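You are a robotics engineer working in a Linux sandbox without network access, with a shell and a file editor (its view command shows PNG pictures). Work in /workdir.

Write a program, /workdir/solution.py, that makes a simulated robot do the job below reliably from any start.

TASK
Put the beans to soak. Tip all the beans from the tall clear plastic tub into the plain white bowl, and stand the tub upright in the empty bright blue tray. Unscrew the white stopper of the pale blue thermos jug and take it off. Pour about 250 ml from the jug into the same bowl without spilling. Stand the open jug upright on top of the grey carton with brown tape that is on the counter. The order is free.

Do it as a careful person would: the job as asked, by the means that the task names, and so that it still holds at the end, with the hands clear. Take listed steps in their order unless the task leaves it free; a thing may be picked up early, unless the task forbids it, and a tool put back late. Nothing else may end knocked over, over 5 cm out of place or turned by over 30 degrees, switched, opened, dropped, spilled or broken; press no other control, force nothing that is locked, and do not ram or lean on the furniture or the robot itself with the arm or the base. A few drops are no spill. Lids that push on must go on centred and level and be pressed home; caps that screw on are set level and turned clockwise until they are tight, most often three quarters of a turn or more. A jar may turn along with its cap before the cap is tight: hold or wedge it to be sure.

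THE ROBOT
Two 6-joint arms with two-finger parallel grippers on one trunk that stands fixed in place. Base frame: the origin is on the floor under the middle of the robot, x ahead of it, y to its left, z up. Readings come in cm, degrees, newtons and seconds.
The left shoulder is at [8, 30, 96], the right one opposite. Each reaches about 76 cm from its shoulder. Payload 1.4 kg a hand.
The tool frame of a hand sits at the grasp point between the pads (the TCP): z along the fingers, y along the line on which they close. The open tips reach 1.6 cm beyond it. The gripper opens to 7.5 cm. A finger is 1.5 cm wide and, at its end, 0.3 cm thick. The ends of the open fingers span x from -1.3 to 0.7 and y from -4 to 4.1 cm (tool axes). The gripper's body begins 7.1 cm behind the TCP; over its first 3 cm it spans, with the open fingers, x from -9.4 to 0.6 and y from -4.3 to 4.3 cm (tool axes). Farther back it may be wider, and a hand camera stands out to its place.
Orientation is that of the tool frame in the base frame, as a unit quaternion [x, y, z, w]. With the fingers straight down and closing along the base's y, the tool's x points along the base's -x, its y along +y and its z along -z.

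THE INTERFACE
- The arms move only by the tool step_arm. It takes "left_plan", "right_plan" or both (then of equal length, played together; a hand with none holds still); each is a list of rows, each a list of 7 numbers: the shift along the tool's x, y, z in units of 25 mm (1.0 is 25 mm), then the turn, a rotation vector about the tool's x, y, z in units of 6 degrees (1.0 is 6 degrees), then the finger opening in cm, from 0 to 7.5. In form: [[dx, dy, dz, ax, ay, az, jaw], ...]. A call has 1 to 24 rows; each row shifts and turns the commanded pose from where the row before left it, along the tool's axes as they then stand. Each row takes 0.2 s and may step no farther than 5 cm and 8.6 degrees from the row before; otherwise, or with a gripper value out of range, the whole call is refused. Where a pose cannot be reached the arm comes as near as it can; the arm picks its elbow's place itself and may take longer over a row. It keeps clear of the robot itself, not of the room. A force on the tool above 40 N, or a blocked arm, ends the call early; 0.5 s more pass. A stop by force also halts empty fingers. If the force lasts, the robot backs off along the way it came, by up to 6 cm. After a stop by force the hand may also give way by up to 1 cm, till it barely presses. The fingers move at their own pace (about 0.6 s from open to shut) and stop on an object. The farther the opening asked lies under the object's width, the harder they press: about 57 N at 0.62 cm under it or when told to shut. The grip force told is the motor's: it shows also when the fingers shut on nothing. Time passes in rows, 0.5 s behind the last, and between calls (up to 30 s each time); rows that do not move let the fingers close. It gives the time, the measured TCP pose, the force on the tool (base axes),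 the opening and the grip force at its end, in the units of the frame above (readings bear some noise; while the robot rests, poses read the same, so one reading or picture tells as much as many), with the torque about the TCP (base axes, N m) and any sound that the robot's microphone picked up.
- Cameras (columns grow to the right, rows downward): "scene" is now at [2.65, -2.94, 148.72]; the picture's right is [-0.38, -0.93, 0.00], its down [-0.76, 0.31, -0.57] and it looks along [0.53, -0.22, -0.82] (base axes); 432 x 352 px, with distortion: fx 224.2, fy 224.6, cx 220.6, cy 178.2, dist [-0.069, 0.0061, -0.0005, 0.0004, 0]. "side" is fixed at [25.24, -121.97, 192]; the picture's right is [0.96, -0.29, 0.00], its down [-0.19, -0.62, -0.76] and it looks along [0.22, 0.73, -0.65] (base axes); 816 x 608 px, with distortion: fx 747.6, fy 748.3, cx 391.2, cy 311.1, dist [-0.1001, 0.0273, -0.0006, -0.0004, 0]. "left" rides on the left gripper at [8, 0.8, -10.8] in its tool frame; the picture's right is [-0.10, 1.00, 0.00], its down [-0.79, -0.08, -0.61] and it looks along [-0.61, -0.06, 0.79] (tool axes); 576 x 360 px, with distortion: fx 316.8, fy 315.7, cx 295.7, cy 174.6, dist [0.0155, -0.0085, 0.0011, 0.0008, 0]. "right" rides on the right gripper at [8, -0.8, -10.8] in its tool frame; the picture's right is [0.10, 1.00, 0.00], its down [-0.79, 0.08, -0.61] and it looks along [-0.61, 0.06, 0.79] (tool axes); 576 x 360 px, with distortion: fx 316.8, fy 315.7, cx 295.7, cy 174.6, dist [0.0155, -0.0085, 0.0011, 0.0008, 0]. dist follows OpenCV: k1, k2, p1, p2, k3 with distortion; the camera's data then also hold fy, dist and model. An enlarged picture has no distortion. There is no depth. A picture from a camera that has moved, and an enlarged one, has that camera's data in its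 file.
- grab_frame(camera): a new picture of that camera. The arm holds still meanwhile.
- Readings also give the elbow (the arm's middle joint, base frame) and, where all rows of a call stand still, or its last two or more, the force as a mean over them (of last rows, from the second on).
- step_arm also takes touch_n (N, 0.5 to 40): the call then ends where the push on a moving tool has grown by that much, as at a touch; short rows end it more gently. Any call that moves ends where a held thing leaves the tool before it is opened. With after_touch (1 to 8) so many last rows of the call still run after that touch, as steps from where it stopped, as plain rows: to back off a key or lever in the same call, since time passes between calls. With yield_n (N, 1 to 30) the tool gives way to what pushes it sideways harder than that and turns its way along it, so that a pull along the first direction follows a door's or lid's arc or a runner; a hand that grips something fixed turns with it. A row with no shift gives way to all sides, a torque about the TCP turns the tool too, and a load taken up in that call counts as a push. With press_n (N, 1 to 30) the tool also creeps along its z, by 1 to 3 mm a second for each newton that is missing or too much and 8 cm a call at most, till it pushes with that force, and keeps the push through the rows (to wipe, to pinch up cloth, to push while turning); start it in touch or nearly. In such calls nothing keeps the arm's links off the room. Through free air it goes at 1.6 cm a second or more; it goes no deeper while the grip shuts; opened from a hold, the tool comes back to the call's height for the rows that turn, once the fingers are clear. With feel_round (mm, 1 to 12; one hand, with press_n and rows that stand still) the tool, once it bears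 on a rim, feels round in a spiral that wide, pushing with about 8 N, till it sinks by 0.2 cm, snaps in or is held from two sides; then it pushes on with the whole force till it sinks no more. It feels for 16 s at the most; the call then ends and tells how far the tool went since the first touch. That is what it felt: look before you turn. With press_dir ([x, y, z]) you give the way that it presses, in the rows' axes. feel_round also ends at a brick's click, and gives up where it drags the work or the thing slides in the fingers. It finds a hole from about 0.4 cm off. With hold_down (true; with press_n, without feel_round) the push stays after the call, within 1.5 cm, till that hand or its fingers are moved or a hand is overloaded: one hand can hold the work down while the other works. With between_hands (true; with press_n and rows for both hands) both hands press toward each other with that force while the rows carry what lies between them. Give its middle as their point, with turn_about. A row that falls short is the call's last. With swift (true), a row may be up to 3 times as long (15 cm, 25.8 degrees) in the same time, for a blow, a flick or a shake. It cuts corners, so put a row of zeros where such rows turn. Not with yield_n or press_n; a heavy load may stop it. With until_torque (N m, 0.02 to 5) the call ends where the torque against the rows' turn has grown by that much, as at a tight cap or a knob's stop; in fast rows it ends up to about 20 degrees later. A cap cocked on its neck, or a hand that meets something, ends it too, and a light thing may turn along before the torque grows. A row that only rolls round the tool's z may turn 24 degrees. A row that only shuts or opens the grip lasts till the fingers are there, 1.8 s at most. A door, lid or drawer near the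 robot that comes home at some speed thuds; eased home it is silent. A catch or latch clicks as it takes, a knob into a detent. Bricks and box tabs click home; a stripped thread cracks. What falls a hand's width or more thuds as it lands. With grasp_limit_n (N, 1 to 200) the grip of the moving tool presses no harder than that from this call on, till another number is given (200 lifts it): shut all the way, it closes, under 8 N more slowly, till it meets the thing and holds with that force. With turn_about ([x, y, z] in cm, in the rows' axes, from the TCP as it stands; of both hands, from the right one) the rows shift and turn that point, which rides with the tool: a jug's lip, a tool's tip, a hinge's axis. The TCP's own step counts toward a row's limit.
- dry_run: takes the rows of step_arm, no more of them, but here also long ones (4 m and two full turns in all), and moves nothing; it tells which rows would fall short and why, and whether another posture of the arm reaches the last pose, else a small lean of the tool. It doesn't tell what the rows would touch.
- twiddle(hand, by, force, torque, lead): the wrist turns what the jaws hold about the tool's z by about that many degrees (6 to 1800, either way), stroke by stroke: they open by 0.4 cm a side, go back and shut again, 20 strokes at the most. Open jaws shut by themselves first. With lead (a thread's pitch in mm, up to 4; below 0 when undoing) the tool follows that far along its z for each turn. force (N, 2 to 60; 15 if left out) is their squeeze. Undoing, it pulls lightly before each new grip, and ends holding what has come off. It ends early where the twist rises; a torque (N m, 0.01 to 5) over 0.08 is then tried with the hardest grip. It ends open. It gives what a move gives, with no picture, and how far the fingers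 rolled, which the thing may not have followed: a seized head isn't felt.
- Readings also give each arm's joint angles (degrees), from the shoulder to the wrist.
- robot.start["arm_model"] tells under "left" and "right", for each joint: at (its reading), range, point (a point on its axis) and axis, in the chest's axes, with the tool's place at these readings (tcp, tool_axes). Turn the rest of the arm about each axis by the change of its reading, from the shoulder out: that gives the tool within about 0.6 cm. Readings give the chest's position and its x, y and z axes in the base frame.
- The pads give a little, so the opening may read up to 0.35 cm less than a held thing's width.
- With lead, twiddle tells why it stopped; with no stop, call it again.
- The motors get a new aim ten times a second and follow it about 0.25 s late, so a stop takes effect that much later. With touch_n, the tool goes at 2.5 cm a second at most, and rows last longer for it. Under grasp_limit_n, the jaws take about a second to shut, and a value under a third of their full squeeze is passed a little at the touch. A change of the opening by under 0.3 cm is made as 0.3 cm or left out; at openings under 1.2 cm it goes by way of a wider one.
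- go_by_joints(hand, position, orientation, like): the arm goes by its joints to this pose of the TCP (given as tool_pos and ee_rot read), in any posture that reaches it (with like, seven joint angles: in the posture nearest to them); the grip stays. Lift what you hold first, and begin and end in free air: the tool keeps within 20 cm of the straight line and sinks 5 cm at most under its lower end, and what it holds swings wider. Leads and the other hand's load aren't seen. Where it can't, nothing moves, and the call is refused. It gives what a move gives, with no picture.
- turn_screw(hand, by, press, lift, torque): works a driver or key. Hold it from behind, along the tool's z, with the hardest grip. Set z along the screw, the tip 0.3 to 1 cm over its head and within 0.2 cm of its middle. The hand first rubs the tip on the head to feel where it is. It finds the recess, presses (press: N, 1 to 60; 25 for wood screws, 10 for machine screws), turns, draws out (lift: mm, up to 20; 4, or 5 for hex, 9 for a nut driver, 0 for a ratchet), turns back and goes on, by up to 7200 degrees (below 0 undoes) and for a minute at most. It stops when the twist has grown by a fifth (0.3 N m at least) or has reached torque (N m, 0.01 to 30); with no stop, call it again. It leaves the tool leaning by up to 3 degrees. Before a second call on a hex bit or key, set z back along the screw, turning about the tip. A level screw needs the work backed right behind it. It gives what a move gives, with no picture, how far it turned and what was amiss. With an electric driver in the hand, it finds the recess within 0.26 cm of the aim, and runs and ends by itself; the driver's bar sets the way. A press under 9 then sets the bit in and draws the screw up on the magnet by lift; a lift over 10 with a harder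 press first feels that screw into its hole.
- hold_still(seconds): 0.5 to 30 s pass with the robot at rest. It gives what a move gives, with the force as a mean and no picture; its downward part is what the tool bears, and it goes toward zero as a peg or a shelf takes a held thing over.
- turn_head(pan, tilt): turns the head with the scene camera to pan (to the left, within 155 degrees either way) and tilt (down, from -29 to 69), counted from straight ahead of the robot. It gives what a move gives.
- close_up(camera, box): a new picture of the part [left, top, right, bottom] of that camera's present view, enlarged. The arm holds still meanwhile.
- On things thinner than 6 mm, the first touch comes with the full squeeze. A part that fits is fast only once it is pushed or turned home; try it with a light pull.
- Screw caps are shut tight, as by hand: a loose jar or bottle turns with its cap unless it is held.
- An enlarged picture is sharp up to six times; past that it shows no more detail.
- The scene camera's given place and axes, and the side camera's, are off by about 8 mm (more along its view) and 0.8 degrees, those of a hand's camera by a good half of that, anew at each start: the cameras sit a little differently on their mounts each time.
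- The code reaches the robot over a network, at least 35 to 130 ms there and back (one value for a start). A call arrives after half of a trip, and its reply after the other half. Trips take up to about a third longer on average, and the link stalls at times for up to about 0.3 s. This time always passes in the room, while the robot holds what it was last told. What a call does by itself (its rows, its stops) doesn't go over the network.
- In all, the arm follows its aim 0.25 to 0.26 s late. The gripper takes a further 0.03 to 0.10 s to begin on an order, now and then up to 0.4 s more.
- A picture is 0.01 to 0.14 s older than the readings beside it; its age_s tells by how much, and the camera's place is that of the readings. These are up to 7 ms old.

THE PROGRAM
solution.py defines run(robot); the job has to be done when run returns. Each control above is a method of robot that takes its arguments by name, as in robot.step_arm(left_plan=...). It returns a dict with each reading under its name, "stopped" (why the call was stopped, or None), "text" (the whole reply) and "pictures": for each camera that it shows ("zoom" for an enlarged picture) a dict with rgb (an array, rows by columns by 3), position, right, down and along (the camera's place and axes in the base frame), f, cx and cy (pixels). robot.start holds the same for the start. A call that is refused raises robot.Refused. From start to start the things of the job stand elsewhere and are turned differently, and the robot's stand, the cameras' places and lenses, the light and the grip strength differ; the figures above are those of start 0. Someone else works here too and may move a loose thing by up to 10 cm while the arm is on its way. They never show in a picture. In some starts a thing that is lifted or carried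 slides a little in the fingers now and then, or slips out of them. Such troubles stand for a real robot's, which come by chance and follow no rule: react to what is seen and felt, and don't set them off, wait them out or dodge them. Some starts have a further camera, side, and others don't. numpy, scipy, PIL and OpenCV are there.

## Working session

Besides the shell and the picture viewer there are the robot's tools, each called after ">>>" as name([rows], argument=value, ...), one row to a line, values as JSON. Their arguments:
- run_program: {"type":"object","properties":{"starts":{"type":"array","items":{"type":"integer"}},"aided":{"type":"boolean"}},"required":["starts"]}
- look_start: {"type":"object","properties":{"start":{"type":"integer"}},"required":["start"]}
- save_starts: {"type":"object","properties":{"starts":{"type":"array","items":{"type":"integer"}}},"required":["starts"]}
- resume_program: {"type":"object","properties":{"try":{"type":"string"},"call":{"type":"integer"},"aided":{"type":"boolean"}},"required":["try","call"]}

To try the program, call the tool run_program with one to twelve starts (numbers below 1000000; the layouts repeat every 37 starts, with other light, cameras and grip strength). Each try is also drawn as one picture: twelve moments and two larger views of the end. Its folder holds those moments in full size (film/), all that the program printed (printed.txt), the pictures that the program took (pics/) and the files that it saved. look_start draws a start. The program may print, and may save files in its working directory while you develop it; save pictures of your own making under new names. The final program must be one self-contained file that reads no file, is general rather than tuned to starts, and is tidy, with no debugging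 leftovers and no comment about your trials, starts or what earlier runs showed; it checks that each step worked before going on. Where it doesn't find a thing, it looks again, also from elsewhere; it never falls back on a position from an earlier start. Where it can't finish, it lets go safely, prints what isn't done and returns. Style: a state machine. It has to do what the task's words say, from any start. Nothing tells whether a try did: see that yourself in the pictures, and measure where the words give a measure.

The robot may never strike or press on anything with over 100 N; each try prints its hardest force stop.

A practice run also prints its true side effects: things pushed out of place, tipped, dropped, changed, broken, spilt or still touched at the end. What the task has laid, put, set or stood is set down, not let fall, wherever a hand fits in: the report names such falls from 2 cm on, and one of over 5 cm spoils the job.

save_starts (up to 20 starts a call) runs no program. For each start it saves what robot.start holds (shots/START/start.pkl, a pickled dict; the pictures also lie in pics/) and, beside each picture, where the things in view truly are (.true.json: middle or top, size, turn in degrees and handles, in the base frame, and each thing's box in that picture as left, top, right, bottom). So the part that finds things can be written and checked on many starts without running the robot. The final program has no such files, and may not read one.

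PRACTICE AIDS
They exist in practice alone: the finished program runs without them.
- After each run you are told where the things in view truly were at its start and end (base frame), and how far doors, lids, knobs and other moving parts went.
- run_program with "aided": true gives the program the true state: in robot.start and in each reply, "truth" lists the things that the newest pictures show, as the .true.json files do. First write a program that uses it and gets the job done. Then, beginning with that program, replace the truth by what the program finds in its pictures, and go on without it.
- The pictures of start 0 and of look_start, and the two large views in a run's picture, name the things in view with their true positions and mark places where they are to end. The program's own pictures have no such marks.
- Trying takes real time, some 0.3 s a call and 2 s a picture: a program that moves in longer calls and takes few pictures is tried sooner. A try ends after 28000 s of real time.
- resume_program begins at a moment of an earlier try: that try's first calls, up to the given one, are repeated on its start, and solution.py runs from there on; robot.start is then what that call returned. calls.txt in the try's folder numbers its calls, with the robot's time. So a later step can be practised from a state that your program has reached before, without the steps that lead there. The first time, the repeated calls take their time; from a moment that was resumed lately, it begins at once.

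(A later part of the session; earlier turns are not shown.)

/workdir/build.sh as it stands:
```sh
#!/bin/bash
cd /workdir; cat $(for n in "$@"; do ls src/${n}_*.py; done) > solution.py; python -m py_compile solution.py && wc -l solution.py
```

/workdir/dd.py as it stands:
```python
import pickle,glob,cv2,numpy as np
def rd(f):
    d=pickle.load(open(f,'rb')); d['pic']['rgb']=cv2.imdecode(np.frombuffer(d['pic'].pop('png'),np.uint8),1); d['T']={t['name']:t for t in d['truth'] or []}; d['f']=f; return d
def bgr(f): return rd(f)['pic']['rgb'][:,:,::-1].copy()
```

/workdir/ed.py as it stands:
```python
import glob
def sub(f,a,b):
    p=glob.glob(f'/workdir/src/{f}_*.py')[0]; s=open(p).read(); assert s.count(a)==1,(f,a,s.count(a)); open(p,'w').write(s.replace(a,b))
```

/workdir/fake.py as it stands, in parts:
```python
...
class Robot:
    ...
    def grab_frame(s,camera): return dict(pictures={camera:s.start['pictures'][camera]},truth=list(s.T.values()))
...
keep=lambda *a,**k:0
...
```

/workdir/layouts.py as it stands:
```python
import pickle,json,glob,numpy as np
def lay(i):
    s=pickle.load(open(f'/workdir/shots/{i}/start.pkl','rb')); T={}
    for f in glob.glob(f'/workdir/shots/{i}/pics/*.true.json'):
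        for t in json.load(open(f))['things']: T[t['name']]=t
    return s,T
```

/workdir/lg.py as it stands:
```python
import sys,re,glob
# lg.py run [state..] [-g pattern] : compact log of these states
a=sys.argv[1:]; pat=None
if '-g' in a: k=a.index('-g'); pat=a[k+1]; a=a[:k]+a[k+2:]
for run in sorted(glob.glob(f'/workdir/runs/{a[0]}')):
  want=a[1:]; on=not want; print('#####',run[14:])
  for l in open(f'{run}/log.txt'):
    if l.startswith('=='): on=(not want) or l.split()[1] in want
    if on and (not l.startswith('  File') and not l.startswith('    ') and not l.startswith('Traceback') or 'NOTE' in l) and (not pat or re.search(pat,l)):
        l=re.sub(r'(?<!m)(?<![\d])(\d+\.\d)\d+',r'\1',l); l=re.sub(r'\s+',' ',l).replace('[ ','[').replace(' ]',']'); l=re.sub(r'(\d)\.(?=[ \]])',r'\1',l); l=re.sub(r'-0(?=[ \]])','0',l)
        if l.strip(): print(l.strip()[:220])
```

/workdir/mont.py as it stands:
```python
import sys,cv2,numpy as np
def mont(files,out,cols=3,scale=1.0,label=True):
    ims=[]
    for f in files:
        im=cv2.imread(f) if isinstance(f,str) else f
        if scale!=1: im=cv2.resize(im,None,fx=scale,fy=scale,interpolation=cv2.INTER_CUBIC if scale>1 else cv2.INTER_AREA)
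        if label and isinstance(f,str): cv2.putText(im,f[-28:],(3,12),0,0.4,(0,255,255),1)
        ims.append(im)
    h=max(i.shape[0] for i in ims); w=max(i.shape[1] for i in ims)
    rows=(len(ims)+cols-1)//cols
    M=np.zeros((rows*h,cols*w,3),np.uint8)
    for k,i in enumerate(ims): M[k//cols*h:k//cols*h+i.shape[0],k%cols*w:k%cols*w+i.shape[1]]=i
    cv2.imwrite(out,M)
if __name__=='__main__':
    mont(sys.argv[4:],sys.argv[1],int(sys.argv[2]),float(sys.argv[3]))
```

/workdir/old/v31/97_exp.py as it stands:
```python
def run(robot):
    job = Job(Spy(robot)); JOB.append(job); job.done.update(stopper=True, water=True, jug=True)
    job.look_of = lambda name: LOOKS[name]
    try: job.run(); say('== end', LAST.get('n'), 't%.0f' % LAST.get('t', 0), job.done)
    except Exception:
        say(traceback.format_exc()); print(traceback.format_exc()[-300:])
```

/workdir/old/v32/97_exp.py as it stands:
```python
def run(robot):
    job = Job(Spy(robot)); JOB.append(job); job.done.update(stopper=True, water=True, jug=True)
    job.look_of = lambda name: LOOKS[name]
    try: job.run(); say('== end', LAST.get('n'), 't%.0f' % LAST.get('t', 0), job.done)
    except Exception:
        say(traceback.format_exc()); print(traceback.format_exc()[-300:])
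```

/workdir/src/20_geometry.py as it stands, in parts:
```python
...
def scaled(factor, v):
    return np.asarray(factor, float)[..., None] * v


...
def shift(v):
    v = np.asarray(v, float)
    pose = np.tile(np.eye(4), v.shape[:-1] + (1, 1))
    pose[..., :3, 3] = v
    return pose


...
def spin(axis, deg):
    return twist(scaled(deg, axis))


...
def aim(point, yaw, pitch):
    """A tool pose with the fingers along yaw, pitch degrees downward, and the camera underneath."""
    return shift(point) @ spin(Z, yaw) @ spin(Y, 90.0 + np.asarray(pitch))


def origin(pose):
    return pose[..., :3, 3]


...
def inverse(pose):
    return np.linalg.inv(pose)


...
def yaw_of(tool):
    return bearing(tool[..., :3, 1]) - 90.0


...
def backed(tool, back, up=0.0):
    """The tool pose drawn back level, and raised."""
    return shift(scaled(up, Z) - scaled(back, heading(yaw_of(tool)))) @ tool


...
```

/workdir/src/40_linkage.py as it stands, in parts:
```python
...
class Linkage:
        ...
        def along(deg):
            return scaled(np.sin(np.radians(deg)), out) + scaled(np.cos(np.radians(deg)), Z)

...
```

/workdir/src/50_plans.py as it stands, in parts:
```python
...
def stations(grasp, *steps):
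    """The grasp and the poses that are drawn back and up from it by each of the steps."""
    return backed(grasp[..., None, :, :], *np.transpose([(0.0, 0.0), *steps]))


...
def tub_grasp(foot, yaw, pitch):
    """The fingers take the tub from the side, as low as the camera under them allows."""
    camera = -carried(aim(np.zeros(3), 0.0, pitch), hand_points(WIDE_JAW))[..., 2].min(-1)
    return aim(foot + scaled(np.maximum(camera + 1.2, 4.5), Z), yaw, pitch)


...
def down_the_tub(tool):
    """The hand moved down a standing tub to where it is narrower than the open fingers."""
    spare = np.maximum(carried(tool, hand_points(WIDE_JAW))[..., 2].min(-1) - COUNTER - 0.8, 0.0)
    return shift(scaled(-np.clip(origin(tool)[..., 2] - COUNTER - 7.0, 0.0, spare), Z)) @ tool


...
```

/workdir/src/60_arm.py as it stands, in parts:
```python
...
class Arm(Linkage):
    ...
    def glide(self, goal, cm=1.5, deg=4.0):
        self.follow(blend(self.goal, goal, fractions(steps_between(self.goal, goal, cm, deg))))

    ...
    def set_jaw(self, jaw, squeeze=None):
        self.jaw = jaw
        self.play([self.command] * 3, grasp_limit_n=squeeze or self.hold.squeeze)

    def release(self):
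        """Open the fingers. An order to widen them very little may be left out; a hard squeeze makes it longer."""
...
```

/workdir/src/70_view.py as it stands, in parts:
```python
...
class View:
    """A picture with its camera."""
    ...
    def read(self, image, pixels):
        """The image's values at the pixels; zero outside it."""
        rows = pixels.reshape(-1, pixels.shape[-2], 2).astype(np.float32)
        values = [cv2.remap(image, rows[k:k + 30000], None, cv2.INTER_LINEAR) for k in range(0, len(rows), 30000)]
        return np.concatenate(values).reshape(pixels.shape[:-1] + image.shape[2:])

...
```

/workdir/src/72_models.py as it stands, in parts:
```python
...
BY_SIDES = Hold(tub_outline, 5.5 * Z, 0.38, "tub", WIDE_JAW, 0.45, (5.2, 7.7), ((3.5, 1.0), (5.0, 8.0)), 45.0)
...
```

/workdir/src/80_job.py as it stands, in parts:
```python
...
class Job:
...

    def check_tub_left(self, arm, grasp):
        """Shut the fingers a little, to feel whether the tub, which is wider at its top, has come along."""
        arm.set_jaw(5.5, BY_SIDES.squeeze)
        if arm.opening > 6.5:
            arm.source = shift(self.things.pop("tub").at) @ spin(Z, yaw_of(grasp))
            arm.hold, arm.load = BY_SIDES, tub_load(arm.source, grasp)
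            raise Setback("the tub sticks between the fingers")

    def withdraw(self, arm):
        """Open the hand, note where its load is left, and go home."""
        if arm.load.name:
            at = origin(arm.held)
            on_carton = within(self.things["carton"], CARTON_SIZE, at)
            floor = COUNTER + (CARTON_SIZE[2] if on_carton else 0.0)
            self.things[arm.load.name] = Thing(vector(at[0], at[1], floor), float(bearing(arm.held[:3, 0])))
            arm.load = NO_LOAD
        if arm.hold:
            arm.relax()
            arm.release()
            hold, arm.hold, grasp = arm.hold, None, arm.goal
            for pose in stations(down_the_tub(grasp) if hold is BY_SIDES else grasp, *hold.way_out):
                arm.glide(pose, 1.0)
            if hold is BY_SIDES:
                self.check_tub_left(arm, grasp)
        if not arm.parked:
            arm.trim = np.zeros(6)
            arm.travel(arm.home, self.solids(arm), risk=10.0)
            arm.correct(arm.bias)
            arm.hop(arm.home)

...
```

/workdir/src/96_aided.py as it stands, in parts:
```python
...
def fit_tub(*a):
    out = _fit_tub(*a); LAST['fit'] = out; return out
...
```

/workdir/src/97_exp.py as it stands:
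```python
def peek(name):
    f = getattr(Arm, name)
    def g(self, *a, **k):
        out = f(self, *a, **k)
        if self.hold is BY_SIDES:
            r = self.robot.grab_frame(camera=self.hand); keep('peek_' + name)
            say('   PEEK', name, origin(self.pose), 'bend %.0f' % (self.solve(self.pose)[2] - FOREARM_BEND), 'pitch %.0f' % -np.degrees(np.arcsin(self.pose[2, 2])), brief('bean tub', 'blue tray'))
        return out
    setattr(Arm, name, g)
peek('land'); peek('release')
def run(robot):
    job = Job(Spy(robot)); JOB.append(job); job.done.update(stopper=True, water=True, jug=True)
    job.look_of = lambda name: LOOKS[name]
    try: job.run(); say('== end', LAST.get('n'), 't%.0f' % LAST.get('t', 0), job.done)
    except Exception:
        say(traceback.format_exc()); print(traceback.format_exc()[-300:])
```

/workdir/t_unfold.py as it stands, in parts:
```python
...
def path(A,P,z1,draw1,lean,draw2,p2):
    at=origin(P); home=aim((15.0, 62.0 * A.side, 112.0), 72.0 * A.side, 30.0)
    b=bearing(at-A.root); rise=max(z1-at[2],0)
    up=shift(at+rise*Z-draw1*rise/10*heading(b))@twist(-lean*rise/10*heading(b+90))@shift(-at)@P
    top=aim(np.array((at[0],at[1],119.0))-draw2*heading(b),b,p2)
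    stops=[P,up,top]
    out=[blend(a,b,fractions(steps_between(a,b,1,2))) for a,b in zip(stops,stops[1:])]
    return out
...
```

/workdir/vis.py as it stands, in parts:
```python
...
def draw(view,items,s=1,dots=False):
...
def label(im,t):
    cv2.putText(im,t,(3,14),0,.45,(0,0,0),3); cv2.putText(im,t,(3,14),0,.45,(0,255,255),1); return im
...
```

>>> run_program(starts=[7,44,81,118,75,74,72,68], aided=true)

```text
start 7: the program ran to its end; ended at 187 s after 133 calls; force stops 0; side effects: none; picture: runs/037_start7/film.png
truly, at the start (base frame, cm): bean tub middle [44.5, -52.6, 90.5], turned -109.0 degrees; noodle bowl middle [49.5, -20.1, 89.2], turned 57.0 degrees; blue tray top [87.2, -15.1, 85.3], turned 80.0 degrees; thermos jug middle [37.4, 10.2, 97.1], turned 169.0 degrees; spare straw carton middle [79.5, 11.7, 89.5], turned -2.0 degrees; stock drawer middle [50.6, 12.7, 70.4], slid to 0.0 (shut 0.0, open 33.0); thermos stopper middle [40.3, 9.7, 109.3], turned 169.0 degrees; tool drawer middle [50.6, -43.8, 70.4], slid to 0.0 (shut 0.0, open 33.0); kettle switch middle [61.6, -50.2, 88.8], turned to 0.0 degrees (shut 0.0, open 14.0); sponge middle [62.0, 63.0, 86.6]; kettle middle [71.5, -51.3, 96.4], turned -110.0 degrees; kettle base middle [72.6, -48.3, 86.1], turned -110.0 degrees
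truly, at the end (base frame, cm): bean tub middle [81.5, -13.7, 90.8], turned -30.0 degrees; noodle bowl middle [49.5, -20.1, 89.2], turned 57.0 degrees; blue tray top [87.2, -15.1, 85.3], turned 80.0 degrees; thermos jug middle [37.4, 10.2, 97.1], turned 169.0 degrees; spare straw carton middle [79.5, 11.7, 89.5], turned -2.0 degrees; large preserved egg middle [48.8, 80.4, 92.5], turned -95.0 degrees; wiping cloth middle [38.1, 91.6, 86.5], its own corners [[35.0, 88.1, 85.3], [29.4, 96.3, 86.4], [40.9, 103.8, 86.6], [39.4, 84.0, 87.4]], 48% lying open
truly, parts that move: stock drawer slides from 0 (shut) to 330 (open) mm: 0 at the start, 0 to 0 on the way, 0 at the end; tool drawer slides from 0 (shut) to 330 (open) mm: 0 at the start, 0 to 0 on the way, 0 at the end; kettle switch turns from 0 (shut) to 14 (open) degrees: 0 at the start, 0 to 0 on the way, 0 at the end; kettle lid turns from 0 (shut) to 82 (open) degrees: -0 at the start, -0 to -0 on the way, -0 at the end
place_tub: the tub sticks between the fingers

start 44: the program ran to its end; ended at 193 s after 137 calls; force stops 0; side effects: none; picture: runs/037_start44/film.png
truly, at the start (base frame, cm): bean tub middle [45.2, -52.6, 90.5], turned -110.0 degrees; noodle bowl middle [49.5, -20.1, 89.2], turned 57.0 degrees; blue tray top [87.2, -15.1, 85.3], turned 80.0 degrees; thermos jug middle [37.4, 10.2, 97.1], turned 169.0 degrees; spare straw carton middle [79.5, 11.7, 89.5], turned -2.0 degrees; stock drawer middle [50.6, 12.7, 70.4], slid to 0.0 (shut 0.0, open 33.0); thermos stopper middle [40.3, 9.7, 109.3], turned 169.0 degrees; tool drawer middle [50.6, -43.8, 70.4], slid to 0.0 (shut 0.0, open 33.0); kettle switch middle [61.6, -50.2, 88.8], turned to 0.0 degrees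 (shut 0.0, open 14.0); sponge middle [62.0, 63.0, 86.6]; kettle middle [71.5, -51.3, 96.4], turned -110.0 degrees; kettle base middle [72.6, -48.3, 86.1], turned -110.0 degrees
truly, at the end (base frame, cm): bean tub middle [81.3, -16.3, 90.8], turned -25.0 degrees; noodle bowl middle [49.5, -20.1, 89.2], turned 57.0 degrees; blue tray top [87.2, -15.1, 85.3], turned 80.0 degrees; thermos jug middle [37.4, 10.2, 97.1], turned 169.0 degrees; spare straw carton middle [79.5, 11.7, 89.5], turned -2.0 degrees; large preserved egg middle [48.8, 80.4, 92.5], turned -95.0 degrees; wiping cloth middle [38.1, 91.6, 86.5], its own corners [[35.0, 88.1, 85.3], [29.4, 96.3, 86.4], [40.9, 103.8, 86.6], [39.4, 84.0, 87.4]], 48% lying open
truly, parts that move: stock drawer slides from 0 (shut) to 330 (open) mm: 0 at the start, 0 to 0 on the way, 0 at the end; tool drawer slides from 0 (shut) to 330 (open) mm: 0 at the start, 0 to 0 on the way, 0 at the end; kettle switch turns from 0 (shut) to 14 (open) degrees: 0 at the start, 0 to 0 on the way, 0 at the end; kettle lid turns from 0 (shut) to 82 (open) degrees: -0 at the start, -0 to -0 on the way, -0 at the end
place_tub: the tub sticks between the fingers

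start 81: the simulator could not run this start; take another

start 118: the program ran to its end; ended at 148 s after 101 calls; force stops 0; side effects: none; picture: runs/037_start118/film.png
truly, at the start (base frame, cm): bean tub middle [44.3, -53.4, 90.5], turned -98.0 degrees; noodle bowl middle [49.5, -20.1, 89.2], turned 57.0 degrees; blue tray top [87.2, -15.1, 85.3], turned 80.0 degrees; thermos jug middle [37.4, 10.2, 97.1], turned 169.0 degrees; spare straw carton middle [79.5, 11.7, 89.5], turned -2.0 degrees; stock drawer middle [50.6, 12.7, 70.4], slid to 0.0 (shut 0.0, open 33.0); thermos stopper middle [40.3, 9.7, 109.3], turned 169.0 degrees; tool drawer middle [50.6, -43.8, 70.4], slid to 0.0 (shut 0.0, open 33.0); kettle switch middle [61.6, -50.2, 88.8], turned to 0.0 degrees (shut 0.0, open 14.0); sponge middle [62.0, 63.0, 86.6]; kettle middle [71.5, -51.3, 96.4], turned -110.0 degrees; kettle base middle [72.6, -48.3, 86.1], turned -110.0 degrees
truly, at the end (base frame, cm): bean tub middle [78.3, -14.6, 90.8], turned -12.0 degrees; noodle bowl middle [49.5, -20.1, 89.2], turned 57.0 degrees; blue tray top [86.7, -15.1, 85.3], turned 80.0 degrees; thermos jug middle [37.4, 10.2, 97.1], turned 169.0 degrees; spare straw carton middle [79.5, 11.7, 89.5], turned -2.0 degrees
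truly, parts that move: stock drawer slides from 0 (shut) to 330 (open) mm: 0 at the start, 0 to 0 on the way, 0 at the end; tool drawer slides from 0 (shut) to 330 (open) mm: 0 at the start, 0 to 0 on the way, 0 at the end; kettle switch turns from 0 (shut) to 14 (open) degrees: 0 at the start, 0 to 0 on the way, 0 at the end; kettle lid turns from 0 (shut) to 82 (open) degrees: -0 at the start, -0 to -0 on the way, -0 at the end

start 75: the program ran to its end; ended at 143 s after 97 calls; force stops 0; side effects: none; picture: runs/037_start75/film.png
truly, at the start (base frame, cm): bean tub middle [50.7, -47.7, 90.5], turned -157.0 degrees; noodle bowl middle [50.1, -25.0, 89.2], turned -78.0 degrees; blue tray top [87.9, -25.4, 85.3], turned -83.0 degrees; thermos jug middle [43.3, 8.4, 97.1], turned 52.0 degrees; spare straw carton middle [73.7, 8.6, 89.5], turned -97.0 degrees; tool drawer middle [50.6, -53.8, 70.4], slid to 0.0 (shut 0.0, open 33.0); thermos stopper middle [41.5, 6.0, 109.3], turned 52.0 degrees; sponge middle [62.0, 53.0, 86.6]; kettle switch middle [61.6, -60.2, 88.8], turned to 0.0 degrees (shut 0.0, open 14.0); stock drawer middle [50.6, 2.7, 70.4], slid to 0.0 (shut 0.0, open 33.0); large preserved egg middle [48.8, 70.4, 92.5], turned -95.0 degrees; small preserved egg middle [53.7, 71.7, 87.2], turned 90.0 degrees; kettle middle [71.5, -61.3, 96.4], turned -110.0 degrees; kettle base middle [72.6, -58.3, 86.1], turned -110.0 degrees
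truly, at the end (base frame, cm): bean tub middle [78.6, -33.0, 90.8], turned -93.0 degrees; noodle bowl middle [50.1, -25.0, 89.2], turned -78.0 degrees; blue tray top [87.4, -25.9, 85.3], turned -83.0 degrees; thermos jug middle [43.3, 8.4, 97.1], turned 52.0 degrees; spare straw carton middle [73.7, 8.6, 89.5], turned -97.0 degrees; wiping cloth middle [38.1, 81.6, 86.5], its own corners [[35.0, 78.1, 85.3], [29.4, 86.3, 86.4], [40.9, 93.8, 86.6], [39.4, 74.0, 87.4]], 48% lying open; large preserved egg middle [48.8, 70.4, 92.5], turned -95.0 degrees; large preserved egg middle [49.3, 75.8, 92.5], turned 85.0 degrees; small preserved egg middle [48.5, 76.8, 87.2], turned 89.0 degrees; large preserved egg middle [49.7, 81.2, 92.5], turned -96.0 degrees
truly, parts that move: tool drawer slides from 0 (shut) to 330 (open) mm: 0 at the start, 0 to 0 on the way, 0 at the end; kettle switch turns from 0 (shut) to 14 (open) degrees: 0 at the start, 0 to 0 on the way, 0 at the end; stock drawer slides from 0 (shut) to 330 (open) mm: 0 at the start, 0 to 0 on the way, 0 at the end; large egg box lid turns from 0 (shut) to 170 (open) degrees: -0 at the start, -0 to -0 on the way, -0 at the end; kettle lid turns from 0 (shut) to 82 (open) degrees: -0 at the start, -0 to -0 on the way, -0 at the end

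start 74: the program ran to its end; ended at 150 s after 94 calls; force stops 0; side effects: none; picture: runs/037_start74/film.png
truly, at the start (base frame, cm): bean tub middle [39.3, -58.6, 90.5], turned 24.0 degrees; noodle bowl middle [48.4, -33.1, 89.2], turned -16.0 degrees; blue tray top [86.9, -23.8, 85.3], turned 86.0 degrees; thermos jug middle [45.4, 3.0, 97.1], turned 108.0 degrees; spare straw carton middle [67.1, 8.0, 89.5], turned -101.0 degrees; sponge middle [62.0, 53.0, 86.6]; bag drawer middle [50.7, 54.0, 70.5], slid to 0.0 (shut 0.0, open 33.0); tool drawer middle [50.6, -53.8, 70.4], slid to 0.0 (shut 0.0, open 33.0); stock drawer middle [50.6, 2.7, 70.4], slid to 0.0 (shut 0.0, open 33.0); thermos stopper middle [46.3, 0.2, 109.3], turned 108.0 degrees; kettle switch middle [61.6, -60.2, 88.8], turned to 0.0 degrees (shut 0.0, open 14.0); large preserved egg middle [48.8, 70.4, 92.5], turned -95.0 degrees; small preserved egg middle [53.7, 71.7, 87.2], turned 90.0 degrees
truly, at the end (base frame, cm): bean tub middle [79.3, -23.3, 90.8], turned 75.0 degrees; noodle bowl middle [48.4, -33.1, 89.2], turned -16.0 degrees; blue tray top [86.9, -23.8, 85.3], turned 86.0 degrees; thermos jug middle [45.4, 3.0, 97.1], turned 108.0 degrees; spare straw carton middle [67.1, 8.0, 89.5], turned -101.0 degrees; wiping cloth middle [38.1, 81.6, 86.5], its own corners [[35.0, 78.1, 85.3], [29.4, 86.3, 86.4], [40.9, 93.8, 86.6], [39.4, 74.0, 87.4]], 48% lying open; large preserved egg middle [48.8, 70.4, 92.5], turned -95.0 degrees; large preserved egg middle [49.3, 75.8, 92.5], turned 85.0 degrees; large preserved egg middle [49.7, 81.2, 92.5], turned -96.0 degrees
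truly, parts that move: bag drawer slides from 0 (shut) to 330 (open) mm: 0 at the start, 0 to 0 on the way, 0 at the end; tool drawer slides from 0 (shut) to 330 (open) mm: 0 at the start, 0 to 0 on the way, 0 at the end; stock drawer slides from 0 (shut) to 330 (open) mm: 0 at the start, 0 to 0 on the way, 0 at the end; kettle switch turns from 0 (shut) to 14 (open) degrees: 0 at the start, 0 to 0 on the way, 0 at the end; large egg box lid turns from 0 (shut) to 170 (open) degrees: -0 at the start, -0 to -0 on the way, -0 at the end; kettle lid turns from 0 (shut) to 82 (open) degrees: -0 at the start, -0 to -0 on the way, -0 at the end

start 72: the program ran to its end; ended at 155 s after 100 calls; force stops 0; side effects: none; picture: runs/037_start72/film.png
truly, at the start (base frame, cm): bean tub middle [54.6, -28.8, 90.5], turned -77.0 degrees; noodle bowl middle [45.1, -5.4, 89.2], turned 37.0 degrees; blue tray top [79.0, 1.0, 85.3], turned 0.0 degrees; thermos jug middle [49.2, 33.4, 97.1], turned -36.0 degrees; spare straw carton middle [80.8, 30.7, 89.5], turned 10.0 degrees; tool drawer middle [50.6, -23.8, 70.4], slid to 0.0 (shut 0.0, open 33.0); kettle switch middle [61.6, -30.2, 88.8], turned to 0.0 degrees (shut 0.0, open 14.0); stock drawer middle [50.6, 32.7, 70.4], slid to 0.0 (shut 0.0, open 33.0); thermos stopper middle [46.8, 35.1, 109.3], turned -36.0 degrees; kettle middle [71.5, -31.3, 96.4], turned -110.0 degrees; kettle base middle [72.6, -28.3, 86.1], turned -110.0 degrees; kettle lid middle [72.5, -28.7, 106.5], turned to -0.0 degrees (shut 0.0, open 82.0)
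truly, at the end (base frame, cm): bean tub middle [74.4, -5.1, 90.8], turned -9.0 degrees; noodle bowl middle [45.1, -5.4, 89.2], turned 37.0 degrees; blue tray top [78.3, 0.8, 85.3], turned 0.0 degrees; thermos jug middle [49.2, 33.4, 97.1], turned -36.0 degrees; spare straw carton middle [80.8, 30.7, 89.5], turned 10.0 degrees; thermos stopper middle [46.8, 35.1, 109.3], turned -36.0 degrees
truly, parts that move: tool drawer slides from 0 (shut) to 330 (open) mm: 0 at the start, 0 to 0 on the way, 0 at the end; kettle switch turns from 0 (shut) to 14 (open) degrees: 0 at the start, 0 to 0 on the way, 0 at the end; stock drawer slides from 0 (shut) to 330 (open) mm: 0 at the start, 0 to 0 on the way, 0 at the end; kettle lid turns from 0 (shut) to 82 (open) degrees: -0 at the start, -0 to -0 on the way, -0 at the end

start 68: the program ran to its end; ended at 147 s after 94 calls; force stops 0; side effects: none; picture: runs/037_start68/film.png
truly, at the start (base frame, cm): bean tub middle [40.5, -43.9, 90.5], turned 101.0 degrees; noodle bowl middle [47.7, -11.4, 89.2], turned -94.0 degrees; blue tray top [79.6, -12.9, 85.3], turned 171.0 degrees; thermos jug middle [40.0, 22.1, 97.1], turned 125.0 degrees; spare straw carton middle [79.2, 30.7, 89.5], turned -81.0 degrees; stock drawer middle [55.6, 17.7, 70.4], slid to 0.0 (shut 0.0, open 33.0); thermos stopper middle [41.8, 19.6, 109.3], turned 125.0 degrees; tool drawer middle [55.6, -38.8, 70.4], slid to 0.0 (shut 0.0, open 33.0); kettle switch middle [66.6, -45.2, 88.8], turned to 0.0 degrees (shut 0.0, open 14.0); sponge middle [67.0, 68.0, 86.6]; bag drawer middle [55.7, 69.0, 70.5], slid to 0.0 (shut 0.0, open 33.0)
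truly, at the end (base frame, cm): bean tub middle [74.9, -20.3, 90.8], turned -175.0 degrees; noodle bowl middle [47.7, -11.4, 89.2], turned -94.0 degrees; blue tray top [79.5, -13.0, 85.3], turned 170.0 degrees; thermos jug middle [40.0, 22.1, 97.1], turned 125.0 degrees; spare straw carton middle [79.2, 30.7, 89.5], turned -81.0 degrees
truly, parts that move: stock drawer slides from 0 (shut) to 330 (open) mm: 0 at the start, 0 to 0 on the way, 0 at the end; tool drawer slides from 0 (shut) to 330 (open) mm: 0 at the start, 0 to 0 on the way, 0 at the end; kettle switch turns from 0 (shut) to 14 (open) degrees: 0 at the start, 0 to 0 on the way, 0 at the end; bag drawer slides from 0 (shut) to 330 (open) mm: 0 at the start, 0 to 0 on the way, 0 at the end; kettle lid turns from 0 (shut) to 82 (open) degrees: -0 at the start, -0 to -0 on the way, -0 at the end
```

```bash
cd /workdir && python lg.py '037*' place_tub -g 'PEEK|SETBACK|sight| land|MOVED' | sed 's/tray \[[^]]*\] y[-0-9]* t[0-9.None]*//; s/bias.*\] tub/tub/; s/W 0.*//' | cut -c1-130
```

```text
##### 037_start118
#43 sight tub m0.62 off [0 0 0] rot [0 0 0] tub [44.1, -9.8, 114.0] y-6 t45 stopper [40.3, 9.7, 109.3] y169 t0
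#44 sight tub m0.65 off [0.2 -0.1 0.5] rot [1 -3 0] tub [77.8, -14.4, 100.6] y-19 t21 stopper [40.3, 9.7, 109.3] y169 t0
[88 132] r land at [78.6 -13.9 93] err [0.2 0 0.8] [0 -2 0] 
PEEK land [78.6 -13.9 93] bend 14 pitch 18 tub [77.9, -14.7, 91.0] y-18 t4 
PEEK release [78.6 -14 92.7] bend 14 pitch 18 tub [78.3, -14.6, 90.8] y-12 t0 
##### 037_start44
#43 sight tub m0.63 off [0 0 0] rot [0 0 0] tub [28.7, -9.8, 107.5] y32 t30 stopper [40.3, 9.7, 109.3] y169 t0
#44 sight tub m0.67 off [0.2 -0.1 0.4] rot [1 -2 0] tub [78.1, -17.7, 100.9] y-34 t21
[90 139] r land at [80.1 -17.9 93.2] err [-0.1 0.1 0.1] [0 0 0] 
PEEK land [80.1 -17.9 93.2] bend 14 pitch 16 tub [78.7, -17.9, 91.4] y-33 t5 
PEEK release [80 -17.9 93.2] bend 14 pitch 16 tub [79.1, -17.9, 90.8] y-29 t0 
!! SETBACK place_tub Setback('the tub sticks between the fingers')
#57 sight tub m0.64 off [-0.2 0 -0.4] rot [-1 -6 0] tub [75.6, -18.5, 95.8] y-30 t1
#58 sight tub m0.63 off [0.3 0 0.5] rot [0 -2 0] tub [80.8, -16.3, 100.9] y-31 t25
[124 176] r land at [81.1 -16.6 94.6] err [0 -0.1 0.1] [0 0 0] 
PEEK land [81.1 -16.6 94.6] bend 20 pitch 8 tub [81.2, -16.1, 90.9] y-28 t3 
PEEK release [81.1 -16.6 94.6] bend 20 pitch 8 tub [81.3, -16.2, 90.8] y-25 t1 
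##### 037_start68
#40 sight tub m0.65 off [0 0 0] rot [0 0 0] tub [35.5, 0.1, 106.7] y-172 t36 stopper [41.8, 19.6, 109.3] y125 t0
#41 sight tub m0.59 off [0.3 0 0.4] rot [1 -2 0] tub [73.4, -21.1, 100.8] y-170 t19
[82 133] r land at [75.9 -20.9 92.5] err [0 -0.1 0] [0 0 0] 
PEEK land [75.9 -20.9 92.5] bend 39 pitch 20 tub [75.1, -20.5, 91.0] y-170 t3 
PEEK release [75.9 -21 92.5] bend 39 pitch 20 tub [75.4, -20.4, 90.8] y-170 t0 
##### 037_start7
#43 sight tub m0.66 off [0 0 0] rot [0 0 0] tub [37.2, -10.1, 107.0] y-35 t37 stopper [40.3, 9.7, 109.3] y169 t0
#44 sight tub m0.70 off [0.1 0 0.3] rot [0 -3 0] tub [77.7, -19.4, 100.8] y-21 t23
[88 136] r land at [78.8 -18.6 93.3] err [-0.1 0 0.2] [0 0 0] 
PEEK land [78.8 -18.6 93.3] bend 14 pitch 17 tub [77.7, -19.0, 91.1] y-18 t5 
PEEK release [78.9 -18.6 93.1] bend 15 pitch 17 tub [78.3, -19.0, 90.8] y-12 t0 
!! SETBACK place_tub Setback('the tub sticks between the fingers')
#57 sight tub m0.67 off [-0.1 -0.1 0] rot [-2 -8 0] tub [75.0, -20.1, 96.4] y-17 t4
#58 sight tub m0.67 off [0.4 0.1 0.5] rot [0 -2 0] tub [79.5, -14.4, 100.7] y-32 t25
[120 171] r land at [79.6 -14.1 94.7] err [0.1 0 0] [0 0 0] 
PEEK land [79.6 -14.1 94.7] bend 18 pitch 11 tub [80.4, -14.1, 91.3] y-29 t11 
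PEEK release [79.6 -14.1 94.7] bend 18 pitch 11 tub [81.5, -13.7, 90.8] y-30 t0 
##### 037_start72
#42 sight tub m0.67 off [0 0 0] rot [0 0 0] tub [43.7, -9.1, 114.6] y-43 t49 stopper [46.8, 35.1, 109.3] y-36 t0
#43 sight tub m0.65 off [0.2 0.1 0.3] rot [0 0 0] tub [72.9, -6.1, 101.2] y-20 t23 stopper [46.8, 35.1, 109.3] y-36 t0
[87 138] r land at [74.3 -5.2 92.5] err [0 0 0] [0 0 0] 
PEEK land [74.3 -5.2 92.5] bend 21 pitch 19 tub [74.4, -5.3, 91.2] y-19 t8 
PEEK release [74.3 -5.2 92.5] bend 21 pitch 19 tub [75.1, -4.9, 90.8] y-8 t0 
##### 037_start74
#39 sight tub m0.60 off [0 0 0] rot [0 0 0] tub [36.7, -18.8, 106.6] y-177 t42 stopper [46.3, 0.2, 109.3] y108 t0
#40 sight tub m0.67 off [0 0 0.3] rot [1 2 0] tub [77.4, -22.8, 100.5] y85 t20 stopper [46.3, 0.2, 109.3] y108 t0
[81 134] r land at [79.4 -23.4 93.2] err [0 0.1 0] [0 0 0] 
PEEK land [79.4 -23.4 93.2] bend 25 pitch 13 tub [79.2, -23.0, 91.2] y85 t10 
PEEK release [79.4 -23.4 93.1] bend 25 pitch 13 tub [79.8, -22.9, 90.8] y69 t0 
##### 037_start75
#43 sight tub m0.68 off [0 0 0] rot [0 0 0] tub [45.0, -17.8, 114.6] y-111 t49 stopper [41.5, 6.0, 109.3] y52 t0
#44 sight tub m0.62 off [0.2 0 0.4] rot [0 -3 0] tub [78.3, -33.1, 101.4] y-99 t23
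[85 129] r land at [78.5 -33.2 92.8] err [0 0 -0.1] [0 0 0] 
PEEK land [78.5 -33.2 92.8] bend 19 pitch 18 tub [78.6, -33.0, 91.2] y-101 t6 
PEEK release [78.5 -33.2 92.8] bend 19 pitch 18 tub [78.9, -33.1, 90.8] y-89 t0 
```

```bash
cd /workdir && python lg.py '037_start7' place_tub | grep -v inspect | sed -n 8,18p | cut -c1-150; cat > /tmp/pk.py <<'EOF'
import sys; sys.path.insert(0,'/workdir')
from vis import *
np.set_printoptions(precision=1)
ims=[]
for run in sorted(glob.glob('/workdir/runs/'+sys.argv[1])):
    for f in sorted(glob.glob(run+'/data/*peek_release*')):
        d=rd(f); h='right' if d['arms']['right']['pose'][0,3]>50 else 'left'; a=d['arms'][h]
        v=View(d['pic'],d['mount']); v.eye-=a['bias']
        g=shift(origin(a['pose'])*(1,1,0)+85.3*Z)@spin(Z,yaw_of(a['pose']))
        p,m=fit_tub(v,g,(2.5,1.5,1.2,6.,8.,0.),0.02); L=inverse(a['pose'])@p; up=L[:3,2]; t=inverse(p)@a['pose']
        print(run[23:],'m%.2f'%m,'tcp in tub',origin(t),'pitch %.0f roll %.1f'%(np.degrees(np.arctan2(-up[2],-up[0])),np.degrees(up[1])))
        ims.append(label(draw(v,[(p,tub_outline,(0,255,0))]),run[23:]))
cv2.imwrite('/tmp/m.png',cv2.resize(np.vstack([np.hstack(ims[:3]),np.hstack(ims[3:6])]),None,fx=.75,fy=.75,interpolation=cv2.INTER_AREA))
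EOF
python /tmp/pk.py '037*'
```

```text
[88 136] r land at [78.8 -18.6 93.3] err [-0.1 0 0.2] [0 0 0] W 0.0 op 7.2 F 39
PEEK land [78.8 -18.6 93.3] bend 14 pitch 17 tub [77.7, -19.0, 91.1] y-18 t5 tray [87.2, -15.1, 88.7] y80 t0
[90 137] r relax at [78.9 -18.7 93.3] err [0.1 0 0] [0 0 0] W 0.0 op 7.2 F 40
[91 138] r release at [78.9 -18.6 93.1] err [0.1 0 -0.2] [0 0 0] W 0.0 op 7.5 F 0
PEEK release [78.9 -18.6 93.1] bend 15 pitch 17 tub [78.3, -19.0, 90.8] y-12 t0 tray [87.2, -15.1, 88.7] y80 t0
[93 139] r glide at [78.9 -18.6 93.1] err [0.1 0 0] [0 0 0] W 0.0 op 7.5 F 0
[94 140] r glide at [75.5 -19.9 93] err [-0.1 0.1 -1.1] [0 1 0] W 0.0 op 7.5 F 0
[95 142] r glide at [74.2 -20.5 99.4] err [0 0.2 -1.7] [0 2 0] W 0.0 op 7.5 F 0
[96 144] r set_jaw at [74.2 -20.4 99.7] err [-0.1 0.2 -1.4] [0 2 0] W 0.0 op 7.3 F 40
!! SETBACK place_tub Setback('the tub sticks between the fingers')
== place_tub 98 t146 real 408
118 m0.25 tcp in tub [1.7 0.6 8. ] pitch 26 roll -2.5
44 m0.25 tcp in tub [1.8 1.6 9.7] pitch 20 roll -0.4
44 m0.19 tcp in tub [ 1.7 -0.5 10.7] pitch 11 roll 3.2
68 m0.29 tcp in tub [-0.2  1.7  6.2] pitch 13 roll -0.5
7 m0.35 tcp in tub [-1.   1.8  7.5] pitch 17 roll -7.1
7 m0.24 tcp in tub [ 1.2  1.6 11.6] pitch 12 roll 0.5
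72 m0.26 tcp in tub [-1.6  1.   7. ] pitch 13 roll 1.7
74 m0.23 tcp in tub [ 2.8  2.2 11.1] pitch 17 roll -4.1
75 m0.36 tcp in tub [-0.3  0.1  7.3] pitch 21 roll 3.8
```

View /tmp/m.png

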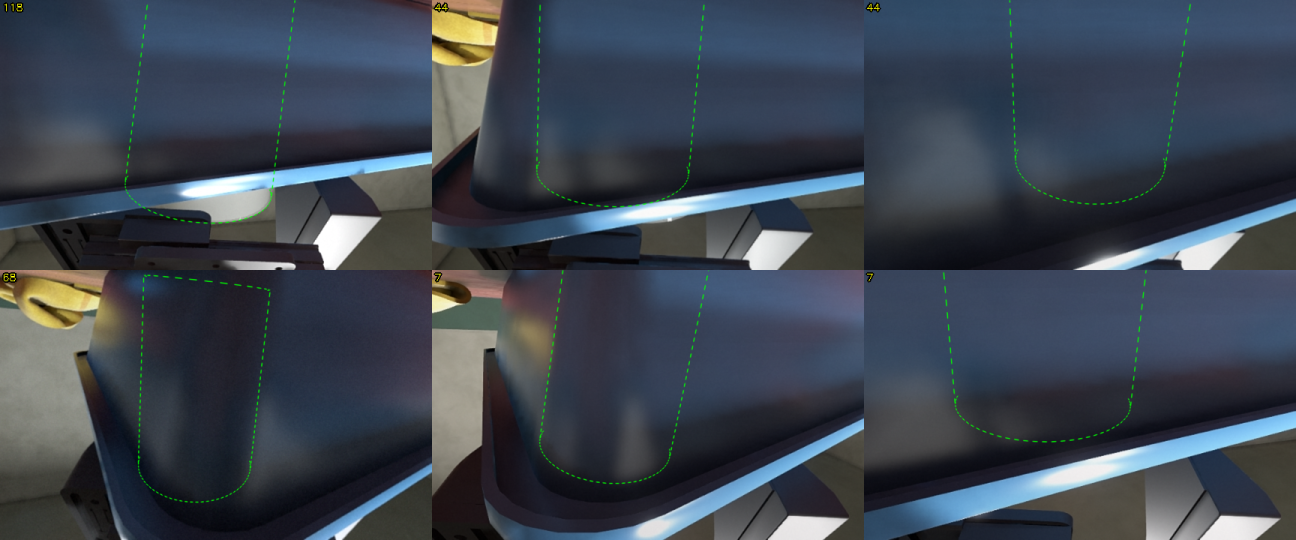

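```bash
cd /workdir && grep -c sticks runs/0[23]*/printed.txt | grep -v ':0' ; ls -d runs/03[0-7]* | wc -l; python - <<'EOF'
from vis import *
np.set_printoptions(precision=1)
o=[]
for run in sorted(glob.glob('/workdir/runs/03[67]*')):
    fs=[f for f in sorted(glob.glob(run+'/data/*t_tub.pkl')) if 'tub' not in rd(f)['things']]
    r=[]
    for f in fs:
        d=rd(f); a=d['arms'][d['tag'].split('_')[0]]; t=origin(inverse(d['seen'])@a['pose']); r.append('%.1f/%.1f'%(-t[0],t[2]))
    print(run[14:],*r)
EOF
```

```text
runs/036_start7/printed.txt:1
runs/037_start44/printed.txt:1
runs/037_start7/printed.txt:1
59
036_start11 0.1/7.2 0.3/7.1 -0.0/7.2 0.2/7.0
036_start17 -0.6/7.3 -0.5/7.3 -0.5/7.3 -0.3/7.1
036_start32 0.2/6.6 -0.1/7.0 -0.2/7.0 -0.2/6.9
036_start34 -0.0/7.0 0.0/7.0 -0.1/7.0 0.0/6.9
036_start58 -0.2/7.2 -0.1/7.2 -0.4/7.0 -0.1/6.8
036_start7 -0.1/7.0 -0.2/7.0 0.1/6.8 0.1/6.8 0.0/6.8 0.8/8.3
036_start70 0.3/6.5 -0.1/6.9 -0.4/7.0 0.0/6.6
036_start72 0.1/6.6 -0.1/6.7 0.1/6.6 0.5/6.5
036_start97 -0.2/6.8 -0.1/6.7 -0.3/6.9 0.1/6.7
037_start118 0.1/6.9 0.0/6.8 -0.0/6.8 -0.1/6.8 0.3/6.5
037_start44 -0.3/7.0 -0.3/6.9 -0.2/6.9 -0.2/6.9 0.1/6.6 0.9/8.7 1.3/8.4
037_start68 -0.4/6.8 0.2/6.6 -0.4/6.9 -0.4/6.9 -0.0/6.6
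037_start7 -0.0/6.6 -0.2/6.7 -0.2/6.8 -0.3/6.8 -0.1/6.6 0.6/8.4 1.1/8.1
037_start72 0.3/6.5 0.3/6.4 0.2/6.6 0.2/6.7 0.5/6.5
037_start74 -0.3/7.0 -0.1/6.7 -0.3/6.9 -0.3/6.9 -0.2/6.7
037_start75 -0.0/6.9 -0.1/6.9 -0.0/6.9 -0.0/6.9 0.3/6.7
```

```bash
cd /workdir && python - <<'EOF'
from ed import sub
sub(80, '''    def check_tub_left(self, arm, grasp):
        """Shut the fingers a little, to feel whether the tub, which is wider at its top, has come along."""
        arm.set_jaw(5.5, BY_SIDES.squeeze)
        if arm.opening > 6.5:
''', '''    def feels_tub(self, arm):
        """Shut the fingers a little. Open, they are hardly wider than the tub, so it may have come along."""
        arm.set_jaw(6.4, BY_SIDES.squeeze)
        return arm.opening > 6.85

    def shed_tub(self, arm, grasp):
        """Draw the open fingers back off the tub; if it comes along, push it back by their tips."""
        arm.glide(grasp, 1.0)
        for _ in range(3):
            arm.glide(backed(grasp, *BY_SIDES.way_out[0]), 1.0)
            if not self.feels_tub(arm):
                return arm.release()
            arm.glide(backed(grasp, 1.5, 0.3), 1.0)
            arm.release()

    def check_tub_left(self, arm, grasp):
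        if self.feels_tub(arm):
''')
sub(80, '''            hold, arm.hold, grasp = arm.hold, None, arm.goal
            for pose in stations(down_the_tub(grasp) if hold is BY_SIDES else grasp, *hold.way_out):
                arm.glide(pose, 1.0)
''', '''            hold, grasp = arm.hold, arm.goal
            if hold is BY_SIDES:
                grasp = down_the_tub(grasp)
                self.shed_tub(arm, grasp)
            arm.hold = None
            for pose in stations(grasp, *hold.way_out)[1:]:
                arm.glide(pose, 1.0)
''')
sub(50, "    return aim(foot + scaled(np.maximum(camera + 1.2, 4.5), Z), yaw, pitch)\n", "    return backed(aim(foot + scaled(np.maximum(camera + 1.2, 4.5), Z), yaw, pitch), 0.3)\n")
EOF
python - <<'EOF'
import re
s=open('/workdir/src/97_exp.py').read()
s=s.replace("r = self.robot.grab_frame(camera=self.hand); keep('peek_' + name)","r = self.robot.grab_frame(camera='scene')")
s=s.replace("peek('land'); peek('release')","peek('land'); peek('set_jaw')").replace("if self.hold is BY_SIDES:","if self.hold is BY_SIDES and origin(self.pose)[0] > 62:").replace("'pitch %.0f'","'op', self.opening, 'pitch %.0f'")
open('/workdir/src/97_exp.py','w').write(s)
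EOF
./build.sh 10 20 30 40 50 60 70 72 74 80 95 96 && (echo 7 0 | tr ' ' '\n' | xargs -P 2 -n1 python fake.py) 2>&1 | grep -v holds; grep -l -E "SETBACK|Traceback" /tmp/fk/*/log.txt; ./build.sh 10 20 30 40 50 60 70 72 74 80 95 96 97
```

```text
2055 solution.py
7 left sim 378 calls 332 cpu 13 2
0 right sim 455 calls 406 cpu 13 3
2071 solution.py
```

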